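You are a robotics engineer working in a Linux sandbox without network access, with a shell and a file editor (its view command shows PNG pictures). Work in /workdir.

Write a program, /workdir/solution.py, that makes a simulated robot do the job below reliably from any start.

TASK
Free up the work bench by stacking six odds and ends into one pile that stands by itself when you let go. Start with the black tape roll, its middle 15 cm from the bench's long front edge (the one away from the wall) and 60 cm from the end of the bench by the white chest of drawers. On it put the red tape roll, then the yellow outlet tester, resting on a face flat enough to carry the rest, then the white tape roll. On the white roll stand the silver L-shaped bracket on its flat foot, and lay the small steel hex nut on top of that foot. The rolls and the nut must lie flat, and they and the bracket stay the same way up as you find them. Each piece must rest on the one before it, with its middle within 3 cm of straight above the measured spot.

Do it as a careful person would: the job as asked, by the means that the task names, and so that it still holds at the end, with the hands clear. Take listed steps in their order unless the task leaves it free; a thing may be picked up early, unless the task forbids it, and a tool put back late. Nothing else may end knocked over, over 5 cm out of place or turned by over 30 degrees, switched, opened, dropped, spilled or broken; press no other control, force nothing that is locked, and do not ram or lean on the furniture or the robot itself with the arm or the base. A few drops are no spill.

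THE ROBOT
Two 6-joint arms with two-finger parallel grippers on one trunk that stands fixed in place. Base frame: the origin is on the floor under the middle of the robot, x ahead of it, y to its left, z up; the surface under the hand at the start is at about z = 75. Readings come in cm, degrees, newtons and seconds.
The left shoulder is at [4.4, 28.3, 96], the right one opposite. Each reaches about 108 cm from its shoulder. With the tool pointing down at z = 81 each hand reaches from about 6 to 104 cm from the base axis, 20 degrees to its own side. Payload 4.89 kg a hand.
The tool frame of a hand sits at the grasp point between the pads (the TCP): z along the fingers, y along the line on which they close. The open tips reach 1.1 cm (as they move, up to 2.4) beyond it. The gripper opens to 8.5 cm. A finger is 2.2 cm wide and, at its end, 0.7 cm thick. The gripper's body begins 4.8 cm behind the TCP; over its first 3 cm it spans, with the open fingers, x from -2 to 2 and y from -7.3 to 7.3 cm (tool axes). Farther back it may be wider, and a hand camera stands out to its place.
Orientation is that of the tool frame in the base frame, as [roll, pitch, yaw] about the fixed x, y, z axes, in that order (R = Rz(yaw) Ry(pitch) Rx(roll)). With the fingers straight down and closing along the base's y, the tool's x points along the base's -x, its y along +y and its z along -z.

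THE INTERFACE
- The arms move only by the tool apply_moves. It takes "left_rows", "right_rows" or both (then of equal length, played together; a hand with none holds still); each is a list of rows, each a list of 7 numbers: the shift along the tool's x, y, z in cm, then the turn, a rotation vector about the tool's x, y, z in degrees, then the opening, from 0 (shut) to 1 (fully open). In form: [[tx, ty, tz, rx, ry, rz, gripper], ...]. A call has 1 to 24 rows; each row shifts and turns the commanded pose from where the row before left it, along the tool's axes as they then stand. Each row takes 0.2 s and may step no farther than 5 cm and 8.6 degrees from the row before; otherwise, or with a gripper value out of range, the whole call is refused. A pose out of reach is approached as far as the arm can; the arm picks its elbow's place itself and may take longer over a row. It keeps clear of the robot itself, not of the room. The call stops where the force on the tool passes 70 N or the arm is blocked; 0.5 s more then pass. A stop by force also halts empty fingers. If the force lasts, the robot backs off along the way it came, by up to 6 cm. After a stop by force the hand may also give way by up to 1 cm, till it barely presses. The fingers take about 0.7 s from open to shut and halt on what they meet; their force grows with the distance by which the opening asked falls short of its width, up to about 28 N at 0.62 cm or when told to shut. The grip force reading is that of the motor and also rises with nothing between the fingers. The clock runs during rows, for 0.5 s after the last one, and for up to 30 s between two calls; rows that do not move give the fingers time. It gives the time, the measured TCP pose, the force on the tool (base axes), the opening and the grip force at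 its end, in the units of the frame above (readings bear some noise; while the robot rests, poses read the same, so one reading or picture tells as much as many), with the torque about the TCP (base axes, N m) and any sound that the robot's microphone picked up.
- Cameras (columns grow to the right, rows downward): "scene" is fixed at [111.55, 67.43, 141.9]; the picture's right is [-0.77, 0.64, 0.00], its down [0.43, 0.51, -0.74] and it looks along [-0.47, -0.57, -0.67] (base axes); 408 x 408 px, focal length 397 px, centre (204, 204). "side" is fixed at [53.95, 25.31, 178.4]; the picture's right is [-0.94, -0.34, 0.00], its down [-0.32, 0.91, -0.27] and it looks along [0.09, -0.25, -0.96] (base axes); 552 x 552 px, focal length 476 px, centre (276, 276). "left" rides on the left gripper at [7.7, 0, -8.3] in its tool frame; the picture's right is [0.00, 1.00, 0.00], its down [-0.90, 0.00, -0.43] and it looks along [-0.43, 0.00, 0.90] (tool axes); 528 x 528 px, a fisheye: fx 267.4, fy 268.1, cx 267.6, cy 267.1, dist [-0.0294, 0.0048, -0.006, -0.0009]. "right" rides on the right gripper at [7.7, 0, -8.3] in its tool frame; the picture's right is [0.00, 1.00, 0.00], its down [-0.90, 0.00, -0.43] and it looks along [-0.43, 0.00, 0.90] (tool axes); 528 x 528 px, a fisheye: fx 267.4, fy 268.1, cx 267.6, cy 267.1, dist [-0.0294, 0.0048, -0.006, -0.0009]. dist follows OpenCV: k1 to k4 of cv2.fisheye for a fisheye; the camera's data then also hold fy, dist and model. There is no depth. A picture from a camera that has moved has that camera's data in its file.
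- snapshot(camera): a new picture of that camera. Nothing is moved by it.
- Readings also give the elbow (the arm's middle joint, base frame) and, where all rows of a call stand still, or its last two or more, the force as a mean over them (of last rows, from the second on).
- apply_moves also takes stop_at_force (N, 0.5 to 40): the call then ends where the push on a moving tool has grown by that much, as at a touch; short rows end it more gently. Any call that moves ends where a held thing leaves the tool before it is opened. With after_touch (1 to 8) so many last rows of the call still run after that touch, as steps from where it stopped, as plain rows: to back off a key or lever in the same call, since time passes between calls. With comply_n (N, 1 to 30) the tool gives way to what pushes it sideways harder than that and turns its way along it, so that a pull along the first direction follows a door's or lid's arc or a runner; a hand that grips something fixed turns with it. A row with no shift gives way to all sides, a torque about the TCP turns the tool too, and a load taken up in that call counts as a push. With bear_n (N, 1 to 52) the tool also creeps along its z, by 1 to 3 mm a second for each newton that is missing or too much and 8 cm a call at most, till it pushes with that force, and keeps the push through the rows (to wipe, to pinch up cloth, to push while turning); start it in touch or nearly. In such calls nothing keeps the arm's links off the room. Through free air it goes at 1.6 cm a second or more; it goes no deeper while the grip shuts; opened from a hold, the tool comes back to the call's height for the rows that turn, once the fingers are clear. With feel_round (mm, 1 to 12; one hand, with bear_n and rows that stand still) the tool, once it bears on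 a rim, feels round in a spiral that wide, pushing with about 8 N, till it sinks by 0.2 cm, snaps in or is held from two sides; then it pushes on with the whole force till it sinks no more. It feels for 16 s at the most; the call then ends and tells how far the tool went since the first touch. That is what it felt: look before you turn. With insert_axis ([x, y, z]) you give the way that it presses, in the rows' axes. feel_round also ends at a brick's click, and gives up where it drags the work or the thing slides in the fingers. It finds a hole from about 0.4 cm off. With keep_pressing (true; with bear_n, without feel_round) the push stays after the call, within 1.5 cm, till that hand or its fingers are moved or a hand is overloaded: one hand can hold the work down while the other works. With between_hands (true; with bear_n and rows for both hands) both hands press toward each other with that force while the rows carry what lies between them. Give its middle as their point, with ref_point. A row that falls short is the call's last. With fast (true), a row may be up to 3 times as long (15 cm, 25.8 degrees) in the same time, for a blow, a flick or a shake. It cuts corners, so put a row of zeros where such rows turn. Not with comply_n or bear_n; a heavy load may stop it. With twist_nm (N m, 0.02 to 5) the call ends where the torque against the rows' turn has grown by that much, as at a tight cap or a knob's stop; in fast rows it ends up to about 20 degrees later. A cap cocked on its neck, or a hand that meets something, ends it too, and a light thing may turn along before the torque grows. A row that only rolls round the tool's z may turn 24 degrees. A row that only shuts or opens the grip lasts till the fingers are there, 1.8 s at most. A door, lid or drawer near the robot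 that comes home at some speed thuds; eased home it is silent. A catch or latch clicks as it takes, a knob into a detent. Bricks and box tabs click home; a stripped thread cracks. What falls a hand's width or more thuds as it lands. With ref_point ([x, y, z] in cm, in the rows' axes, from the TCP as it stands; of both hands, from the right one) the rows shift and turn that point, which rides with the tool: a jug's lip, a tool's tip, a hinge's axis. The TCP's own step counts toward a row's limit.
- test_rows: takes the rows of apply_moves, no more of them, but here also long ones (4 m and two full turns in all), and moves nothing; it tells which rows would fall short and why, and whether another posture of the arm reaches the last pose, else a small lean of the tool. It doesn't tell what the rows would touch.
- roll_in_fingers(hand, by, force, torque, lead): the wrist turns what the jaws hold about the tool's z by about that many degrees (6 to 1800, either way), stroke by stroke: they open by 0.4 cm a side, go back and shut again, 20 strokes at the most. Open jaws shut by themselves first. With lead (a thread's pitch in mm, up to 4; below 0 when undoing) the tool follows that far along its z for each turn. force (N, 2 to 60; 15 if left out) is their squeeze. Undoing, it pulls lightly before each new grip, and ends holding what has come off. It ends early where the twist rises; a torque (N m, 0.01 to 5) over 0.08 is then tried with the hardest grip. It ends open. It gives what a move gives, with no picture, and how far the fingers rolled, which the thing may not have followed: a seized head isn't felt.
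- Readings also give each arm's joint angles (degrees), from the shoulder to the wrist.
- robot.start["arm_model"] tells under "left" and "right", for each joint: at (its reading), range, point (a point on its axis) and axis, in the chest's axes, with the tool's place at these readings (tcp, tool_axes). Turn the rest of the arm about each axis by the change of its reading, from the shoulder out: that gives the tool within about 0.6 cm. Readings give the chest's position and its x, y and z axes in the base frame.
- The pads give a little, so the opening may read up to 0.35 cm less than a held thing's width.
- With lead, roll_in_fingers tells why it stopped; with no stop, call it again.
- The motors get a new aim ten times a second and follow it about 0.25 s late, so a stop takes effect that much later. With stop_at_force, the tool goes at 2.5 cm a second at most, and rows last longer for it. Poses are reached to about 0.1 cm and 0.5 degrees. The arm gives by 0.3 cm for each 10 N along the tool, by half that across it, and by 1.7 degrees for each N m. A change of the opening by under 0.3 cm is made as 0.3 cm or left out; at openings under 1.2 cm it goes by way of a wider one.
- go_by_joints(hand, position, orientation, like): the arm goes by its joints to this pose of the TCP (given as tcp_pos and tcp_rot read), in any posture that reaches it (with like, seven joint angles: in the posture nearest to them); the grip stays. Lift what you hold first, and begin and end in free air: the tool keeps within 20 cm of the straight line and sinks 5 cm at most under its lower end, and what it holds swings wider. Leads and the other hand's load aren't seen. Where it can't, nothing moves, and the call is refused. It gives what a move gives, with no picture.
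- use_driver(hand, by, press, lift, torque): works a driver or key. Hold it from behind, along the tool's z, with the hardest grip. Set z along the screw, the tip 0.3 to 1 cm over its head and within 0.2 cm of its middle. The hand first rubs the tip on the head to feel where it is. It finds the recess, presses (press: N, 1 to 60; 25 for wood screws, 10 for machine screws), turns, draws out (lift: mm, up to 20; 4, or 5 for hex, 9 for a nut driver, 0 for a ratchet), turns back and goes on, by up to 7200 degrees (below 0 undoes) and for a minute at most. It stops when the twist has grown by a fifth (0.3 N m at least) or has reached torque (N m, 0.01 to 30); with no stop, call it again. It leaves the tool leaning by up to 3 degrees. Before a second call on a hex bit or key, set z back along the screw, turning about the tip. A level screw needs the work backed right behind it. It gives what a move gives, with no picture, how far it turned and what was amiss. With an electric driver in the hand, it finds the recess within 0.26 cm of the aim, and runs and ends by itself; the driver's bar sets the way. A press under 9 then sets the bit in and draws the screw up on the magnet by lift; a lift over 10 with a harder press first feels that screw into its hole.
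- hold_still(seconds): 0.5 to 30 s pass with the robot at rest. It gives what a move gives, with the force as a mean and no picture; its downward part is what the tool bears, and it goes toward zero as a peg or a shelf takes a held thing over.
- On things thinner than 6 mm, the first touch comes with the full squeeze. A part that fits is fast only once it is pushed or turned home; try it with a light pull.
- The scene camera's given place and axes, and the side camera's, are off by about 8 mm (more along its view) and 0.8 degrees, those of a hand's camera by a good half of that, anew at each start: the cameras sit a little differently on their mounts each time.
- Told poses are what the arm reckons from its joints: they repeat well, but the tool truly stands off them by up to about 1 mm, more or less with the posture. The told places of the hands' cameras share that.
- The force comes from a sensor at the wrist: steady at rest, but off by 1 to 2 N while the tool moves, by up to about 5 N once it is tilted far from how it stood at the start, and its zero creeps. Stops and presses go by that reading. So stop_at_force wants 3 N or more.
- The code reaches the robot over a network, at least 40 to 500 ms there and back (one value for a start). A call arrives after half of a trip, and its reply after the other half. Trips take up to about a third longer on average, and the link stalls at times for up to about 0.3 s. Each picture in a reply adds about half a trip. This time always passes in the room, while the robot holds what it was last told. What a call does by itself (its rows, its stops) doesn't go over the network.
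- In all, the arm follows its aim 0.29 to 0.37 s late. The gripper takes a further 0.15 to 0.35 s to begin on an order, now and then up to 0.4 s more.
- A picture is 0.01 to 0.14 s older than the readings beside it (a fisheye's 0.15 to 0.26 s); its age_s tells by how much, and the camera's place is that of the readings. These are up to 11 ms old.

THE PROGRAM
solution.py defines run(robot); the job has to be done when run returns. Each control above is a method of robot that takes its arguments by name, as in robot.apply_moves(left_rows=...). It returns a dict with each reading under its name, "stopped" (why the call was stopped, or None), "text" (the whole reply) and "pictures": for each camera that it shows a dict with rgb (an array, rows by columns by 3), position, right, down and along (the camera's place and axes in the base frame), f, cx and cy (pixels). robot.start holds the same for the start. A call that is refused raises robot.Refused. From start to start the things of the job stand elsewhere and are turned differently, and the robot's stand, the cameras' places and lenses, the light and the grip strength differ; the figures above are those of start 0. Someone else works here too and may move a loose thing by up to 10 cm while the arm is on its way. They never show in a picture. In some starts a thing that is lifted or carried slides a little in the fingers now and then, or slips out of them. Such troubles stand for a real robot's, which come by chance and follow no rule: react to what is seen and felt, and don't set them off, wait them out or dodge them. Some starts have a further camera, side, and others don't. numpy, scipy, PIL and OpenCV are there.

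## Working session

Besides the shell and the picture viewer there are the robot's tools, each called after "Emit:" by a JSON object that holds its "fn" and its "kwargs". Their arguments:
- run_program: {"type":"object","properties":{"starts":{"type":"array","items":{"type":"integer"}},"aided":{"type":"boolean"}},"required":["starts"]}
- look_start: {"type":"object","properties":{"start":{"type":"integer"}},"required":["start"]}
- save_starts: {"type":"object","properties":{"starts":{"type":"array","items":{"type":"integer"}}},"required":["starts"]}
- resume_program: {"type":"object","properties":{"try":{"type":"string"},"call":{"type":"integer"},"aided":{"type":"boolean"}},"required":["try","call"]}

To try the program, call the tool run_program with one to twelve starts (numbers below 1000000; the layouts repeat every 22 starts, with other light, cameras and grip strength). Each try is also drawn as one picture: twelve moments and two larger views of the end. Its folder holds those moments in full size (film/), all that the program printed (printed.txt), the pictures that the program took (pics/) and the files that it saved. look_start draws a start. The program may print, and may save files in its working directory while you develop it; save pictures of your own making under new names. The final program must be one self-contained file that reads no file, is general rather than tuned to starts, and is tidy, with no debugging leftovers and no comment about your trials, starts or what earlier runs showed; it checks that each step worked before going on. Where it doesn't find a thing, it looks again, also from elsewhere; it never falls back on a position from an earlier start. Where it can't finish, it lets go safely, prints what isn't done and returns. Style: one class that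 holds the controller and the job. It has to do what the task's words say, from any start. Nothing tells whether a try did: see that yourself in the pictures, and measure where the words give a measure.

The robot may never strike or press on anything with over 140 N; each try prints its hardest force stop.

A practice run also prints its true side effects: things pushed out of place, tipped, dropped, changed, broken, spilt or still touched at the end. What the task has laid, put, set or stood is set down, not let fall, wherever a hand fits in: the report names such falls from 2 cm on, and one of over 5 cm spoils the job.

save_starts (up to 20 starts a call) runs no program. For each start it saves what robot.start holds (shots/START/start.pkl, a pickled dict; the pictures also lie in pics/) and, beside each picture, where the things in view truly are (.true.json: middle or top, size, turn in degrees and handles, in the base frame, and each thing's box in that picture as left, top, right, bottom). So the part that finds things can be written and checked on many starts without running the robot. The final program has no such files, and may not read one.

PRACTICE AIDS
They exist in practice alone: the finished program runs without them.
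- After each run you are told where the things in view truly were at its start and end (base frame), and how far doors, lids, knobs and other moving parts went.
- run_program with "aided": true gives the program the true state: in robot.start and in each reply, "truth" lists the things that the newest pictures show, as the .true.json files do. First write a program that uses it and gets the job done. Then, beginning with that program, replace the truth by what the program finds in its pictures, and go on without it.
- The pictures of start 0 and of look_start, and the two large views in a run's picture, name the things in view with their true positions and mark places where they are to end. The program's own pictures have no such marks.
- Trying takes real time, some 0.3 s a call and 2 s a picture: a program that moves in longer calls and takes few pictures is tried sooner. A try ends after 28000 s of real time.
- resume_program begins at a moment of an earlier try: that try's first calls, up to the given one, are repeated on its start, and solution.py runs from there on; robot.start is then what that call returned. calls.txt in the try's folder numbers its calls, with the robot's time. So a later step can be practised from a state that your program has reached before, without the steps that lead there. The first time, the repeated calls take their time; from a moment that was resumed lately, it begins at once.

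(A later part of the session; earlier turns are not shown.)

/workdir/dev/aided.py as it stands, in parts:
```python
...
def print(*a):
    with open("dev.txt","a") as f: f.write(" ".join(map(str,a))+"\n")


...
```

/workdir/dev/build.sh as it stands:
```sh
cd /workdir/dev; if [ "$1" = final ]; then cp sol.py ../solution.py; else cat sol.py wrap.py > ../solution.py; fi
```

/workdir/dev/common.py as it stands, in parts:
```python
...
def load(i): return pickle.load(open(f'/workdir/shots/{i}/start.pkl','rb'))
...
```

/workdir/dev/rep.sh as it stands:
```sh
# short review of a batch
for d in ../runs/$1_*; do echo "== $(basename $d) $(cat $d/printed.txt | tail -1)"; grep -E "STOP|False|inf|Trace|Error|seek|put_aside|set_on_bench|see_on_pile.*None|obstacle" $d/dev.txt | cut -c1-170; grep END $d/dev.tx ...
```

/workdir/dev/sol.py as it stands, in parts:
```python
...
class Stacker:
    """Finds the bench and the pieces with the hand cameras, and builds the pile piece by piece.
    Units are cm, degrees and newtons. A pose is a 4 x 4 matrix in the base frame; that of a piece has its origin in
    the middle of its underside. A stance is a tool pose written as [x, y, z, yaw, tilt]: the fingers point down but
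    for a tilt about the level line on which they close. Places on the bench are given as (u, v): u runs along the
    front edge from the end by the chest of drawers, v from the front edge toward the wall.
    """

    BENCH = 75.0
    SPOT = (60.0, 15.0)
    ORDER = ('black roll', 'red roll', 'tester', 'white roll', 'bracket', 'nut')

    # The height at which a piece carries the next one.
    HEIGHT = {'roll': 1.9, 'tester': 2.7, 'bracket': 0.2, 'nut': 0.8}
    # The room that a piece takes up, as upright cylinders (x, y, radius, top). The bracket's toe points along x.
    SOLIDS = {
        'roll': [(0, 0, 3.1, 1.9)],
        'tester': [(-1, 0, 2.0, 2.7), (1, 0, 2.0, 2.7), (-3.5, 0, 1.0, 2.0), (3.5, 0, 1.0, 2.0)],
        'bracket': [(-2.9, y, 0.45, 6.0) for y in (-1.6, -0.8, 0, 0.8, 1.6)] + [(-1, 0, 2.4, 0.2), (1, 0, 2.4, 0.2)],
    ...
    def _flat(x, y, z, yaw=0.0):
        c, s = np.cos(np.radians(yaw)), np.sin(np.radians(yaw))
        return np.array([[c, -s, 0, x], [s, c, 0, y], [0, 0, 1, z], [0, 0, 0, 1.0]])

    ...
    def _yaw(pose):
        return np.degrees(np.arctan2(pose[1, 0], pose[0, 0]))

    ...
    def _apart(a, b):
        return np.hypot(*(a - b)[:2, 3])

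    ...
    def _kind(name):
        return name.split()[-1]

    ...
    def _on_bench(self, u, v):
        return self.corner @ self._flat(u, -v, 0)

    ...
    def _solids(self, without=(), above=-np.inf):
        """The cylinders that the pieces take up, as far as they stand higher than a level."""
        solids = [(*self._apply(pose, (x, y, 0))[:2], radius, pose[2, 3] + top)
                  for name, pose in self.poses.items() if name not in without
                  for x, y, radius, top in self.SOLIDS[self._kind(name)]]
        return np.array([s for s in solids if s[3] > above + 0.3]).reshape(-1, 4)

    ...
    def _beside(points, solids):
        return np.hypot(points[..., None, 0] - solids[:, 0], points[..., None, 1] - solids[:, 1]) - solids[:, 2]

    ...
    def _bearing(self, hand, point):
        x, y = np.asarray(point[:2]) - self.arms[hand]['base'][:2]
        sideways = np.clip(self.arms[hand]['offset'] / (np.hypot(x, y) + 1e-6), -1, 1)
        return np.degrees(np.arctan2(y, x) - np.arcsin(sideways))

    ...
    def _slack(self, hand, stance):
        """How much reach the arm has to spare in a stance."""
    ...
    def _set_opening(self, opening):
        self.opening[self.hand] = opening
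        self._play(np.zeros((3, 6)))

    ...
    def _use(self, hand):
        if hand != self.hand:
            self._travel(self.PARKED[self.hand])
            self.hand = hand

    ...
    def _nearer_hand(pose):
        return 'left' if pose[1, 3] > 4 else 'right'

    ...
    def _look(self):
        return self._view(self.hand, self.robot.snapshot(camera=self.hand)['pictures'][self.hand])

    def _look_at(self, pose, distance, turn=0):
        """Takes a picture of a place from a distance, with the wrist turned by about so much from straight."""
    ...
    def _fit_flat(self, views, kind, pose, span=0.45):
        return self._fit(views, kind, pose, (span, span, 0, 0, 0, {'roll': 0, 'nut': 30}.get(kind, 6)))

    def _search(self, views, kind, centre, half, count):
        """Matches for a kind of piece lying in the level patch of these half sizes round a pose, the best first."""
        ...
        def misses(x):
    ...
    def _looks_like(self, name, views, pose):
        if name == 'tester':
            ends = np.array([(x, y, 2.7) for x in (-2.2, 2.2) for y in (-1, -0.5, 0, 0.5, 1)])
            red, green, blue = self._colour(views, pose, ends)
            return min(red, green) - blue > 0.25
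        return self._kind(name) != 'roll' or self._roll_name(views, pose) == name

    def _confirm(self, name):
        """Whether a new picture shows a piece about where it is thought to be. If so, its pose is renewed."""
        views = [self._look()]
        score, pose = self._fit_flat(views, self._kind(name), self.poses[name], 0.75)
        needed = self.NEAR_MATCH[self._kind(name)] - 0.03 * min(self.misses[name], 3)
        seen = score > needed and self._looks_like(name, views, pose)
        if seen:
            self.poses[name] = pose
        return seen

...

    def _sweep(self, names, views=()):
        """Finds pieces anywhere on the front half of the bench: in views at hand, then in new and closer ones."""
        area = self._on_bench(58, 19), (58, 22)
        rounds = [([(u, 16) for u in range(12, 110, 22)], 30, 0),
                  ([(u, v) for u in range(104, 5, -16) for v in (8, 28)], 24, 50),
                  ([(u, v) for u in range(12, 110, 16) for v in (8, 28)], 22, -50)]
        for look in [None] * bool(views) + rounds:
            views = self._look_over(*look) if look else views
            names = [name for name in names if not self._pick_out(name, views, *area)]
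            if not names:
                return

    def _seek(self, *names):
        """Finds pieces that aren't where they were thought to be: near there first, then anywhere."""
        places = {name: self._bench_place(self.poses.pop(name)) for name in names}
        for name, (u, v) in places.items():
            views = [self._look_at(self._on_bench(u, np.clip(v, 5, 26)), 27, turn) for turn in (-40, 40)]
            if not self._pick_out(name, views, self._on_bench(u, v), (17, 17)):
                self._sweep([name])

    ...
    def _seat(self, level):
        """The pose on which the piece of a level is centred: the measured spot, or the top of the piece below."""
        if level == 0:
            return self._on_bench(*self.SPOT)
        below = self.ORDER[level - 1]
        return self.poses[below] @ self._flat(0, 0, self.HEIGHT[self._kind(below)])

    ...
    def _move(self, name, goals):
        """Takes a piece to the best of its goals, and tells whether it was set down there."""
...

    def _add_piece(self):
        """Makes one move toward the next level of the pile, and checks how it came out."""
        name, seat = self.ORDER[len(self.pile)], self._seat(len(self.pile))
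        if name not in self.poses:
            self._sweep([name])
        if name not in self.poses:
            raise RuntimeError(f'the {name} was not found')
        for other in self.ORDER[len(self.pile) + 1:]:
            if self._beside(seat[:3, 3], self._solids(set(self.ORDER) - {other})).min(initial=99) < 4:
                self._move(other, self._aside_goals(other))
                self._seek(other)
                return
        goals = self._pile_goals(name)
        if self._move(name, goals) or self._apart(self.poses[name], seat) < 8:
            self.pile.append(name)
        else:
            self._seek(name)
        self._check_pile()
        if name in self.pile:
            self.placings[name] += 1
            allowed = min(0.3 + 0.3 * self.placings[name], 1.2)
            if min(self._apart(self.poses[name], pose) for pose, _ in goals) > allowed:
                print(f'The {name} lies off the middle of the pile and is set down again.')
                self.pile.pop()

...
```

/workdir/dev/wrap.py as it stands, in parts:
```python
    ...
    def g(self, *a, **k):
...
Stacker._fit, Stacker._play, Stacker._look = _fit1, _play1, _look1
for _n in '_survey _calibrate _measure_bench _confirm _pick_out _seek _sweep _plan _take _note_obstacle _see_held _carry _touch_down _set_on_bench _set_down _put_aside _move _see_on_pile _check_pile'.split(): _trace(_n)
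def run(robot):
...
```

```bash
cd /workdir/dev && python3 - <<'E'
s=open('sol.py').read()
def rep(a,b,n=1):
    global s
    assert s.count(a)==n,(a,s.count(a)); s=s.replace(a,b)
a=s.index("    def _confirm(self, name):"); b=s.index("    def _sweep(")
s=s[:a]+'''    def _confirm(self, name, views=None):
        """Whether the views, or a new one, show a piece about where it is thought to be. If so, its pose is renewed."""
        views = views or [self._look()]
        score, pose = self._fit_flat(views, self._kind(name), self.poses[name], 0.75)
        needed = self.NEAR_MATCH[self._kind(name)] * (1 - 0.07 * min(self.misses[name], 3))
        seen = score > needed and self._looks_like(name, views, pose)
        if seen:
            self.poses[name] = pose
        return seen

    def _pick_out(self, name, views, centre, half):
        """Finds a piece in a patch of the bench, within reach and apart from the others."""
        kind = self._kind(name)
        for _, pose in self._search(views, kind, centre, half, 10 if kind == 'nut' else 5):
            hand, point = self._nearer_hand(pose), pose[:3, 3]
            slack = self._slack(hand, (*point, self._bearing(hand, point), self.GRIPS[kind][0]['lean']))
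            if slack < -4 or self._beside(point, self._solids([name])).min(initial=9) < 0.5:
                continue
            if kind == 'nut':
                # Many small things look like the nut from afar, so it has to match better from close by.
                self._use(hand)
                score, pose = self._fit_flat([self._look_at(pose, 19, turn) for turn in (-35, 35)], kind, pose, 0.75)
                if score < self.FAR_MATCH[kind] + 0.04:
                    continue
            if self._looks_like(name, views, pose):
                self.poses[name] = pose
                return True
        return False

'''+s[b:]
rep('''    def _add_piece(self):
        """Makes one move toward the next level of the pile, and checks how it came out."""
        name, seat = self.ORDER[len(self.pile)], self._seat(len(self.pile))
''','''    def _check_neighbours(self):
        """Looks round the pile, and finds anew the loose pieces there that someone has moved."""
        spot = self._seat(0)
        near = [name for name in self.ORDER[len(self.pile) + 1:]
                if name in self.poses and self._apart(self.poses[name], spot) < 21]
        for turn in (-50, 50):
            if near:
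                views = [self._look_at(spot, 26, turn)]
                near = [name for name in near if not self._confirm(name, views)]
        self._seek(*near)

    def _add_piece(self):
        """Makes one move toward the next level of the pile, and checks how it came out."""
        name, seat = self.ORDER[len(self.pile)], self._seat(len(self.pile))
        self._check_neighbours()
''')
open('sol.py','w').write(s)
E
sed -i 's/_see_on_pile _check_pile/_see_on_pile _check_pile _check_neighbours/' wrap.py
awk 'length>120{print FILENAME": "FNR": "length}' sol.py; python3 -c "import sol" && sh build.sh
```

```text
(no output)
```

Emit:
{"fn": "run_program", "kwargs": {"starts": [310,314,318,329]}}

```text
start 310: the program ran to its end; ended at 380 s after 209 calls; force stops 0; side effects: none; picture: runs/011_start310/film.png
truly, at the start (base frame, cm): insulating tape middle [68.2, -24.1, 75.9], turned -34.0 degrees; bench top top [113.1, 12.7, 75.0], turned -135.0 degrees; insulating tape middle [61.9, -3.5, 75.9], turned 79.0 degrees; outlet tester middle [74.2, -10.6, 76.3], turned -135.0 degrees; insulating tape middle [57.1, -14.0, 75.9], turned 95.0 degrees; angle bracket middle [84.7, 25.6, 78.0], turned 79.0 degrees; nut middle [76.1, 24.2, 75.4], turned 56.0 degrees; reset button middle [74.0, -29.3, 79.2], slid to -0.0 (shut 0.0, open 0.3); plug-in lampholder middle [77.4, -27.2, 80.3], turned -135.0 degrees; power block switch middle [70.6, -34.1, 79.4], turned to -12.0 degrees (shut -12.0, open 12.0); test button middle [75.4, -30.7, 79.2], slid to -0.0 (shut 0.0, open 0.3); dimmer knob middle [65.5, -39.1, 79.7], turned to 135.0 degrees (shut -135.0, open 135.0); pliers middle [58.9, -37.6, 75.8], turned 43.0 degrees; voltage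 pen middle [87.4, -30.8, 75.9], turned 54.0 degrees; cross screwdriver middle [72.1, -47.4, 76.5], turned -129.0 degrees; battery cap middle [91.8, -24.8, 75.9], turned 54.0 degrees
truly, at the end (base frame, cm): insulating tape middle [80.6, 8.5, 75.9], turned -19.0 degrees; bench top top [113.1, 12.7, 75.0], turned -135.0 degrees; insulating tape middle [80.7, 8.5, 77.8], turned 75.0 degrees; outlet tester middle [79.9, 8.6, 80.1], turned -90.0 degrees; insulating tape middle [80.5, 8.5, 82.4], turned 94.0 degrees; angle bracket middle [79.4, 8.5, 86.4], turned 170.0 degrees; nut middle [79.5, 8.5, 84.0], turned 49.0 degrees; dimmer knob middle [65.5, -39.1, 79.7], turned to 135.0 degrees (shut -135.0, open 135.0); pliers middle [58.9, -37.6, 75.8], turned 43.0 degrees; power block switch middle [70.6, -34.1, 79.4], turned to -12.0 degrees (shut -12.0, open 12.0); sponge middle [51.6, -68.6, 81.6]; cross screwdriver middle [72.1, -47.4, 76.5], turned -129.0 degrees; reset button middle [74.0, -29.3, 79.2], slid to -0.0 (shut 0.0, open 0.3); test button middle [75.4, -30.7, 79.2], slid to -0.0 (shut 0.0, open 0.3); plug-in lampholder middle [77.4, -27.2, 80.3], turned -135.0 degrees; glass cleaner trigger middle [70.0, -80.4, 102.5], turned to -0.0 degrees (shut 0.0, open 20.0)
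truly, parts that move: reset button slides from 0 (shut) to 3 (open) mm: -0 at the start, -0 to -0 on the way, -0 at the end; power block switch turns from -12 (shut) to 12 (open) degrees: -12 at the start, -12 to -12 on the way, -12 at the end; test button slides from 0 (shut) to 3 (open) mm: -0 at the start, -0 to -0 on the way, -0 at the end; dimmer knob turns from -135 (shut) to 135 (open) degrees: 135 at the start, 135 to 135 on the way, 135 at the end; voltage pen button slides from 0 (shut) to 2 (open) mm: -0 at the start, -0 to -0 on the way, -0 at the end; fourth lampholder turns from -2 (shut) to 2 (open) degrees: 0 at the start, 0 to 0 on the way, 0 at the end; third lampholder turns from -2 (shut) to 2 (open) degrees: 0 at the start, 0 to 0 on the way, 0 at the end; glass cleaner trigger turns from 0 (shut) to 20 (open) degrees: -0 at the start, -0 to -0 on the way, -0 at the end
The red roll has slipped out of the fingers.
The tester has slipped out of the fingers.
All six pieces are stacked.

start 314: the program ran to its end; ended at 361 s after 163 calls; force stops 0; side effects: none; picture: runs/011_start314/film.png
truly, at the start (base frame, cm): insulating tape middle [61.0, -25.3, 75.9], turned 163.0 degrees; bench top top [109.6, 9.2, 75.0], turned -135.0 degrees; insulating tape middle [57.6, -6.4, 75.9], turned 155.0 degrees; outlet tester middle [70.7, -14.1, 76.3], turned -135.0 degrees; insulating tape middle [50.9, -16.7, 75.9], turned 136.0 degrees; angle bracket middle [85.3, 13.3, 78.0], turned 75.0 degrees; nut middle [74.8, 14.1, 75.4], turned 130.0 degrees; power block switch middle [67.1, -37.6, 79.4], turned to -12.0 degrees (shut -12.0, open 12.0); dimmer knob middle [62.0, -42.6, 79.7], turned to 135.0 degrees (shut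 -135.0, open 135.0); reset button middle [70.4, -32.8, 79.2], slid to -0.0 (shut 0.0, open 0.3); plug-in lampholder middle [73.9, -30.8, 80.3], turned -135.0 degrees; test button middle [71.8, -34.2, 79.2], slid to -0.0 (shut 0.0, open 0.3); pliers middle [55.4, -41.2, 75.8], turned 43.0 degrees; cross screwdriver middle [68.6, -50.9, 76.5], turned -129.0 degrees; voltage pen middle [83.8, -34.3, 75.9], turned 54.0 degrees; battery cap middle [88.2, -28.4, 75.9], turned 54.0 degrees
truly, at the end (base frame, cm): insulating tape middle [77.1, 4.9, 75.9], turned 163.0 degrees; bench top top [109.6, 9.2, 75.0], turned -135.0 degrees; insulating tape middle [77.1, 4.8, 77.8], turned 155.0 degrees; outlet tester middle [76.4, 4.8, 80.1], turned -90.0 degrees; insulating tape middle [77.2, 4.7, 82.4], turned 136.0 degrees; angle bracket middle [76.0, 5.0, 86.4], turned 171.0 degrees; nut middle [76.0, 4.8, 84.0], turned 169.0 degrees; dimmer knob middle [62.0, -42.6, 79.7], turned to 135.0 degrees (shut -135.0, open 135.0); pliers middle [55.4, -41.2, 75.8], turned 43.0 degrees; power block switch middle [67.1, -37.6, 79.4], turned to -12.0 degrees (shut -12.0, open 12.0); reset button middle [70.4, -32.8, 79.2], slid to -0.0 (shut 0.0, open 0.3); test button middle [71.8, -34.2, 79.2], slid to -0.0 (shut 0.0, open 0.3); cross screwdriver middle [68.6, -50.9, 76.5], turned -129.0 degrees; plug-in lampholder middle [73.9, -30.8, 80.3], turned -135.0 degrees; sponge middle [48.1, -72.1, 81.6]
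truly, parts that move: power block switch turns from -12 (shut) to 12 (open) degrees: -12 at the start, -12 to -12 on the way, -12 at the end; dimmer knob turns from -135 (shut) to 135 (open) degrees: 135 at the start, 135 to 135 on the way, 135 at the end; reset button slides from 0 (shut) to 3 (open) mm: -0 at the start, -0 to -0 on the way, -0 at the end; test button slides from 0 (shut) to 3 (open) mm: -0 at the start, -0 to -0 on the way, -0 at the end; voltage pen button slides from 0 (shut) to 2 (open) mm: -0 at the start, -0 to -0 on the way, -0 at the end; fourth lampholder turns from -2 (shut) to 2 (open) degrees: 0 at the start, 0 to 0 on the way, 0 at the end; third lampholder turns from -2 (shut) to 2 (open) degrees: 0 at the start, 0 to 0 on the way, 0 at the end
All six pieces are stacked.

start 318: the program ran to its end; ended at 288 s after 161 calls; force stops 0; side effects: none; picture: runs/011_start318/film.png
truly, at the start (base frame, cm): insulating tape middle [58.0, -21.2, 75.9], turned 65.0 degrees; bench top top [106.1, 12.7, 75.0], turned -135.0 degrees; insulating tape middle [53.4, -2.9, 75.9], turned 122.0 degrees; outlet tester middle [67.1, -10.5, 76.3], turned -135.0 degrees; insulating tape middle [46.9, -11.0, 75.9], turned 124.0 degrees; angle bracket middle [67.9, 16.3, 78.0], turned 35.0 degrees; nut middle [81.3, 35.4, 75.4], turned 160.0 degrees; plug-in lampholder middle [70.4, -27.2, 80.3], turned -135.0 degrees; reset button middle [66.9, -29.3, 79.2], slid to -0.0 (shut 0.0, open 0.3); test button middle [68.3, -30.7, 79.2], slid to -0.0 (shut 0.0, open 0.3); power block switch middle [63.5, -34.0, 79.4], turned to -12.0 degrees (shut -12.0, open 12.0); dimmer knob middle [58.5, -39.1, 79.7], turned to 135.0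 degrees (shut -135.0, open 135.0); voltage pen middle [80.3, -30.8, 75.9], turned 54.0 degrees; battery cap middle [84.7, -24.8, 75.9], turned 54.0 degrees; pliers middle [51.9, -37.6, 75.8], turned 43.0 degrees; cross screwdriver middle [65.1, -47.4, 76.5], turned -129.0 degrees
truly, at the end (base frame, cm): insulating tape middle [73.4, 8.6, 75.9], turned 64.0 degrees; bench top top [106.1, 12.7, 75.0], turned -135.0 degrees; insulating tape middle [73.5, 8.6, 77.8], turned 122.0 degrees; outlet tester middle [72.9, 8.7, 80.1], turned -90.0 degrees; insulating tape middle [73.6, 8.4, 82.4], turned 124.0 degrees; angle bracket middle [74.8, 8.7, 86.4], turned 0.0 degrees; nut middle [74.8, 8.8, 84.0], turned 180.0 degrees; dimmer knob middle [58.5, -39.1, 79.7], turned to 135.0 degrees (shut -135.0, open 135.0); pliers middle [51.9, -37.6, 75.8], turned 43.0 degrees; power block switch middle [63.5, -34.0, 79.4], turned to -12.0 degrees (shut -12.0, open 12.0); cross screwdriver middle [65.1, -47.4, 76.5], turned -129.0 degrees; reset button middle [66.9, -29.3, 79.2], slid to -0.0 (shut 0.0, open 0.3); test button middle [68.3, -30.7, 79.2], slid to -0.0 (shut 0.0, open 0.3); sponge middle [44.6, -68.6, 81.6]; plug-in lampholder middle [70.4, -27.2, 80.3], turned -135.0 degrees; glass cleaner trigger middle [62.9, -80.4, 102.5], turned to -0.0 degrees (shut 0.0, open 20.0)
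truly, parts that move: reset button slides from 0 (shut) to 3 (open) mm: -0 at the start, -0 to -0 on the way, -0 at the end; test button slides from 0 (shut) to 3 (open) mm: -0 at the start, -0 to -0 on the way, -0 at the end; power block switch turns from -12 (shut) to 12 (open) degrees: -12 at the start, -12 to -12 on the way, -12 at the end; dimmer knob turns from -135 (shut) to 135 (open) degrees: 135 at the start, 135 to 135 on the way, 135 at the end; voltage pen button slides from 0 (shut) to 2 (open) mm: -0 at the start, -0 to -0 on the way, -0 at the end; glass cleaner trigger turns from 0 (shut) to 20 (open) degrees: -0 at the start, -0 to -0 on the way, -0 at the end; fourth lampholder turns from -2 (shut) to 2 (open) degrees: 0 at the start, 0 to 0 on the way, 0 at the end
All six pieces are stacked.

start 329: the program ran to its end; ended at 291 s after 162 calls; force stops 0; side effects: none; picture: runs/011_start329/film.png
truly, at the start (base frame, cm): insulating tape middle [55.6, -23.5, 75.9], turned -96.0 degrees; bench top top [106.1, 5.7, 75.0], turned -135.0 degrees; insulating tape middle [56.9, -5.4, 75.9], turned -152.0 degrees; outlet tester middle [67.1, -17.6, 76.3], turned -135.0 degrees; insulating tape middle [45.0, -13.2, 75.9], turned 66.0 degrees; angle bracket middle [89.0, 2.1, 78.0], turned -138.0 degrees; nut middle [78.4, -6.7, 75.4], turned 93.0 degrees; power block switch middle [63.5, -41.1, 79.4], turned to -12.0 degrees (shut -12.0, open 12.0); plug-in lampholder middle [70.4, -34.3, 80.3], turned -135.0 degrees; reset button middle [66.9, -36.3, 79.2], slid to -0.0 (shut 0.0, open 0.3); test button middle [68.3, -37.7, 79.2], slid to -0.0 (shut 0.0, open 0.3); dimmer knob middle [58.5, -46.2, 79.7], turned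 to 135.0 degrees (shut -135.0, open 135.0); cross screwdriver middle [65.1, -54.4, 76.5], turned -129.0 degrees; pliers middle [51.9, -44.7, 75.8], turned 43.0 degrees; voltage pen middle [80.3, -37.8, 75.9], turned 54.0 degrees; chrome cover plate middle [82.7, -51.6, 76.0], turned -135.0 degrees
truly, at the end (base frame, cm): insulating tape middle [73.4, 1.5, 75.9], turned -95.0 degrees; bench top top [106.1, 5.7, 75.0], turned -135.0 degrees; insulating tape middle [73.3, 1.4, 77.8], turned -152.0 degrees; outlet tester middle [72.4, 1.5, 80.1], turned -101.0 degrees; insulating tape middle [73.0, 1.3, 82.4], turned 65.0 degrees; angle bracket middle [72.0, 1.5, 86.4], turned 170.0 degrees; nut middle [72.0, 1.5, 84.0], turned 110.0 degrees; dimmer knob middle [58.5, -46.2, 79.7], turned to 135.0 degrees (shut -135.0, open 135.0); pliers middle [51.9, -44.7, 75.8], turned 43.0 degrees; power block switch middle [63.5, -41.1, 79.4], turned to -12.0 degrees (shut -12.0, open 12.0); reset button middle [66.9, -36.3, 79.2], slid to -0.0 (shut 0.0, open 0.3); test button middle [68.3, -37.7, 79.2], slid to -0.0 (shut 0.0, open 0.3); plug-in lampholder middle [70.4, -34.3, 80.3], turned -135.0 degrees; cross screwdriver middle [65.1, -54.4, 76.5], turned -129.0 degrees; sponge middle [44.6, -75.7, 81.6]; voltage pen button middle [79.5, -39.0, 77.0], slid to -0.0 (shut 0.0, open 0.2)
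truly, parts that move: power block switch turns from -12 (shut) to 12 (open) degrees: -12 at the start, -12 to -12 on the way, -12 at the end; reset button slides from 0 (shut) to 3 (open) mm: -0 at the start, -0 to -0 on the way, -0 at the end; test button slides from 0 (shut) to 3 (open) mm: -0 at the start, -0 to -0 on the way, -0 at the end; dimmer knob turns from -135 (shut) to 135 (open) degrees: 135 at the start, 135 to 135 on the way, 135 at the end; voltage pen button slides from 0 (shut) to 2 (open) mm: -0 at the start, -0 to -0 on the way, -0 at the end; fourth lampholder turns from -2 (shut) to 2 (open) degrees: 0 at the start, 0 to 0 on the way, 0 at the end; third lampholder turns from -2 (shut) to 2 (open) degrees: 0 at the start, 0 to 0 on the way, 0 at the end
All six pieces are stacked.
```

```bash
cd /workdir/dev && sh rep.sh 011 | cut -c1-130; grep -h "confirm.*(V) (V\|confirm .* (V)" ../runs/011_*/dev.txt | awk '{print $3, $(NF-6), $(NF-5)}' | sort | awk '{k=$1" "$2; a[k]=a[k]" "substr($3,3)} END{for(k in a) print k, a[k]}'
```

```text
== 011_start310 All six pieces are stacked.
77  confirm tester (V) -> False q=0.00 <74.77 -11.11 75.00 y135 l0.0> 
120  confirm bracket (V) -> False q=0.41 <84.81 25.45 75.00 y79 l0.0> 
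124  confirm bracket (V) -> False q=0.34 <84.74 25.31 75.00 y81 l0.0> 
131  seek bracket -> None {'bracket': '<84.90 25.53 75.00 y78 l0.0>'} 
   STOP ['_move', '_carry'] stopped in row 7 (right hand): the held thing left the tool; the commanded pose is now the measured  [
144  carry <72.18 5.61 75.00 y45 l0.0> [62.09, -3.7, 75.0] -> False [70.49, 4.1, 78.95, 30.0, -0.0] w=5.0 g=0.1 F=[-0.9, -0.5, 0.5
148 move red roll -> False  
155 seek red roll -> None {'red roll': '<66.22 0.35 75.00 y45 l0.0>'} 
   STOP ['_move', '_carry'] stopped in row 8 (right hand): the held thing left the tool; the commanded pose is now the measured  [
214  carry <79.25 -1.46 75.00 y180 l0.0> [74.83, -11.2, 75.0] -> False [78.68, -2.4, 80.18, -4.84, 5.1] w=2.03 g=0.7 F=[-1.3, -1.1
218 move tester -> False  
223 seek tester -> None {'tester': '<78.74 -3.17 75.00 y165 l0.0>'} 
END 380.4 ALL {} {} {once}
== 011_start314 All six pieces are stacked.
90  confirm tester (V) -> False q=0.09 <70.93 -14.76 75.00 y141 l0.0> 
END 360.3 ALL {} {} {once}
== 011_start318 All six pieces are stacked.
76  confirm tester (V) -> False q=0.00 <67.57 -10.97 75.00 y136 l0.0> 
END 288.0 ALL {} {} {once}
== 011_start329 All six pieces are stacked.
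END 291.0 ALL {} {} {once}
bracket True  0.44 0.44 0.44 0.46 0.48 0.50 0.50 0.51 0.51 0.52 0.52 0.52 0.53 0.55 0.60 0.60 0.61
bracket False  0.34 0.41
red True  0.69
nut True  0.28 0.29 0.31 0.34 0.35 0.37 0.52 0.54 0.55 0.56 0.60 0.60 0.62 0.63 0.63 0.63 0.69
tester True  0.57 0.62 0.62 0.63 0.64 0.64 0.65 0.66 0.67
tester False  0.00 0.00 0.09
```

```bash
cd /workdir/dev && sh build.sh final && python3 - <<'E'
import ast,re
src=open('/workdir/solution.py').read(); t=ast.parse(src)
cls=[n for n in t.body if isinstance(n,ast.ClassDef)][0]
for f in cls.body:
    if isinstance(f,ast.FunctionDef) and len(re.findall(r'\b'+f.name+r'\b',src))<2: print('unused',f.name)
    if isinstance(f,ast.Assign) and len(re.findall(r'\b'+f.targets[0].id+r'\b',src))<2: print('unused',f.targets[0].id)
    if isinstance(f,ast.FunctionDef):
        st={n.id for n in ast.walk(f) if isinstance(n,ast.Name) and isinstance(n.ctx,ast.Store)}|{a.arg for a in f.args.args}
        ld={n.id for n in ast.walk(f) if isinstance(n,ast.Name) and isinstance(n.ctx,ast.Load)}
        if st-ld-{'_','self'}: print(f.name,st-ld-{'_','self'})
print(re.findall(r'(?i)truth|open\(|pickle|debug|trial\b',src), len(src.splitlines()))
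E
sed -n '/the job$/,$p' ../solution.py
```

```text
unused __init__
[] 1050
    # ------------------------------------------------------------------ the job

    def _see_on_pile(self, name, views):
        """The pose, with its lean, in which the views show a piece on its level of the pile, or None."""
        kind, seat = self._kind(name), self._seat(self.ORDER.index(name))
        place = seat[:2, 3] + np.clip((self.poses[name] - seat)[:2, 3], -1.2, 1.2)
        score, pose = self._fit_flat(views, kind, self._flat(*place, seat[2, 3], self._yaw(self.poses[name])),
                                     0.6 if kind == 'nut' else 1.5)
        if kind != 'nut':
            score, pose = self._fit(views, kind, pose, (0.15, 0.15, 0.3, 4, 4, 0.1 * (kind != 'roll')))
        return pose if score > self.PILE_MATCH[kind] and self._looks_like(name, views, pose) else None

    def _check_pile(self):
        """Looks at the pile, strikes off it the pieces that don't lie flat on their levels, and finds them anew."""
        missing = []
        while self.pile:
            name, seat = self.pile[-1], self._seat(len(self.pile) - 1)
            top, views, pose = seat @ self._flat(0, 0, self.HEIGHT[self._kind(name)]), [], None
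            for turns in ((-45, 45), (0, 110)):
                if pose is None:
                    views += [self._look_at(top, 19, turn) for turn in turns]
                    pose = self._see_on_pile(name, views)
            if pose is not None:
                self.poses[name] = self._flat(*pose[:2, 3], seat[2, 3], self._yaw(pose))
                if abs(pose[2, 3] - seat[2, 3]) > 0.7 or self._lean(pose) > 7:
                    self.pile.pop()
                break
            missing.append(self.pile.pop())
        self._seek(*missing)

    def _check_neighbours(self):
        """Looks round the pile, and finds anew the loose pieces there that someone has moved."""
        spot = self._seat(0)
        near = [name for name in self.ORDER[len(self.pile) + 1:]
                if name in self.poses and self._apart(self.poses[name], spot) < 21]
        for turn in (-50, 50):
            if near:
                views = [self._look_at(spot, 26, turn)]
                near = [name for name in near if not self._confirm(name, views)]
        self._seek(*near)

    def _add_piece(self):
        """Makes one move toward the next level of the pile, and checks how it came out."""
        name, seat = self.ORDER[len(self.pile)], self._seat(len(self.pile))
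        self._check_neighbours()
        if name not in self.poses:
            self._sweep([name])
        if name not in self.poses:
            raise RuntimeError(f'the {name} was not found')
        for other in self.ORDER[len(self.pile) + 1:]:
            if self._beside(seat[:3, 3], self._solids(set(self.ORDER) - {other})).min(initial=99) < 4:
                self._move(other, self._aside_goals(other))
                self._seek(other)
                return
        goals = self._pile_goals(name)
        if self._move(name, goals) or self._apart(self.poses[name], seat) < 8:
            self.pile.append(name)
        else:
            self._seek(name)
        self._check_pile()
        if name in self.pile:
            self.placings[name] += 1
            allowed = min(0.3 + 0.3 * self.placings[name], 1.2)
            if min(self._apart(self.poses[name], pose) for pose, _ in goals) > allowed:
                print(f'The {name} lies off the middle of the pile and is set down again.')
                self.pile.pop()

    def run(self):
        """Does the job as far as it can be done, clears the hands and says how it went."""
        trouble = 'too many attempts failed'
        try:
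            self._survey()
            for _ in range(30):
                if len(self.pile) < len(self.ORDER):
                    self._add_piece()
        except (RuntimeError, self.robot.Refused) as error:
            trouble = error
        if self.held:
            self._put_aside()
        self._travel(self.PARKED[self.hand])
        if len(self.pile) < len(self.ORDER):
            print(f'Not stacked: {", ".join(self.ORDER[len(self.pile):])} ({trouble}).')
        else:
            print('All six pieces are stacked.')


def run(robot):
    Stacker(robot).run()
```

```bash
cd /workdir/dev && cat > fault.py <<'E'
_run0 = run
def run(robot):
    import os
    n = int(os.getcwd().split('start')[-1]) if 'start' in os.getcwd() else None
    b = [t for t in robot.start['truth'] if t['name'] == 'bench top'][0]['top']
    br = robot.start['right_tcp_pos']
    key = FAULTS.get(tuple(np.round(br[:2], 0))) if n is None else FAULTS[n]
    kind, who, dist = key
    print('FAULT', key)
    done = []
    carry0, set0, add0 = Stacker._carry, Stacker._set_down, Stacker._add_piece
    def carry(self, goal, via=None):
        if kind == 'drop' and not done and self.held['name'] == who and goal[2, 3] > 76:
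            done.append(1); g = goal.copy(); d = (self.poses[who] - goal)[:2, 3]; g[:2, 3] += d / np.hypot(*d) * dist
            if dist > 6: g[:2, 3] = self.poses[who][:2, 3]
            carry0(self, g); o = self.opening[self.hand]; self._set_opening(self.held['grip']['opening']); self._set_opening(o)
            return False
        return carry0(self, goal, via)
    def setd(self, goal):
        if kind == 'aside' and not done and self.held['name'] == who:
            done.append(1); return False
        return set0(self, goal)
    def add(self):
        if kind == 'spot' and not done:
            done.append(1); old = self.poses[who].copy()
            self._move(who, [(self._flat(*self._on_bench(62, 14)[:3, 3], self._yaw(old) + t), 0) for t in (0, 45, -45)]); self.poses[who] = old
        return add0(self)
    Stacker._carry, Stacker._set_down, Stacker._add_piece = carry, setd, add
    try: _run0(robot)
    finally: Stacker._carry, Stacker._set_down, Stacker._add_piece = carry0, set0, add0
E
python3 - <<'E'
import sys; sys.path.insert(0,'/workdir/dev')
from common import *
F=[('drop','white roll',0.9),('drop','bracket',9),('drop','tester',4),('aside','red roll',0),('drop','bracket',0.8),('drop','white roll',4),('spot','bracket',0),('drop','nut',3)]
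d={}
for i,f in zip((1,3,4,5,9,11,6,15),F):
    k=tuple(float(x) for x in np.round(load(i)['right_tcp_pos'][:2],0)); print(i,k); d[k]=f
s=open('/workdir/dev/fault.py').read().replace("n = int(os.getcwd().split('start')[-1]) if 'start' in os.getcwd() else None","n = None").replace("FAULTS.get(tuple(np.round(br[:2], 0)))","FAULTS[min(FAULTS, key=lambda k: np.hypot(k[0] - br[0], k[1] - br[1]))]")
open('/workdir/solution.py','w').write(open('/workdir/dev/sol.py').read()+open('/workdir/dev/wrap.py').read()+'FAULTS = %r\n'%d+s.replace("    b = [t for t in robot.start['truth'] if t['name'] == 'bench top'][0]['top']\n",""))
print(len(d))
E
```

```text
1 (65.0, -23.0)
3 (70.0, -36.0)
4 (56.0, -29.0)
5 (53.0, -18.0)
9 (55.0, -11.0)
11 (53.0, -17.0)
6 (68.0, -30.0)
15 (60.0, -37.0)
8
```

```bash
cd /workdir/dev && cat > mkfault.py <<'E'
import sys
from common import *
F=eval(sys.argv[1])
d={tuple(float(x) for x in load(i)['right_tcp_pos'][:2]):f for i,f in F.items()}
s=open('fault.py').read().replace("n = int(os.getcwd().split('start')[-1]) if 'start' in os.getcwd() else None","n = None").replace("FAULTS.get(tuple(np.round(br[:2], 0)))","FAULTS[min(FAULTS, key=lambda k: np.hypot(k[0] - br[0], k[1] - br[1]))]")
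open('/workdir/solution.py','w').write(open('sol.py').read()+open('wrap.py').read()+'FAULTS = %r\n'%d+s.replace("    b = [t for t in robot.start['truth'] if t['name'] == 'bench top'][0]['top']\n",""))
E
python3 mkfault.py "dict(zip((1,3,4,5,9,11,6,15),[('drop','white roll',0.9),('drop','bracket',9),('drop','tester',4),('aside','red roll',0),('drop','bracket',0.8),('drop','white roll',4),('spot','bracket',0),('drop','nut',3)]))" && python3 -c "import ast;ast.parse(open('../solution.py').read())"
```

```text
(no output)
```

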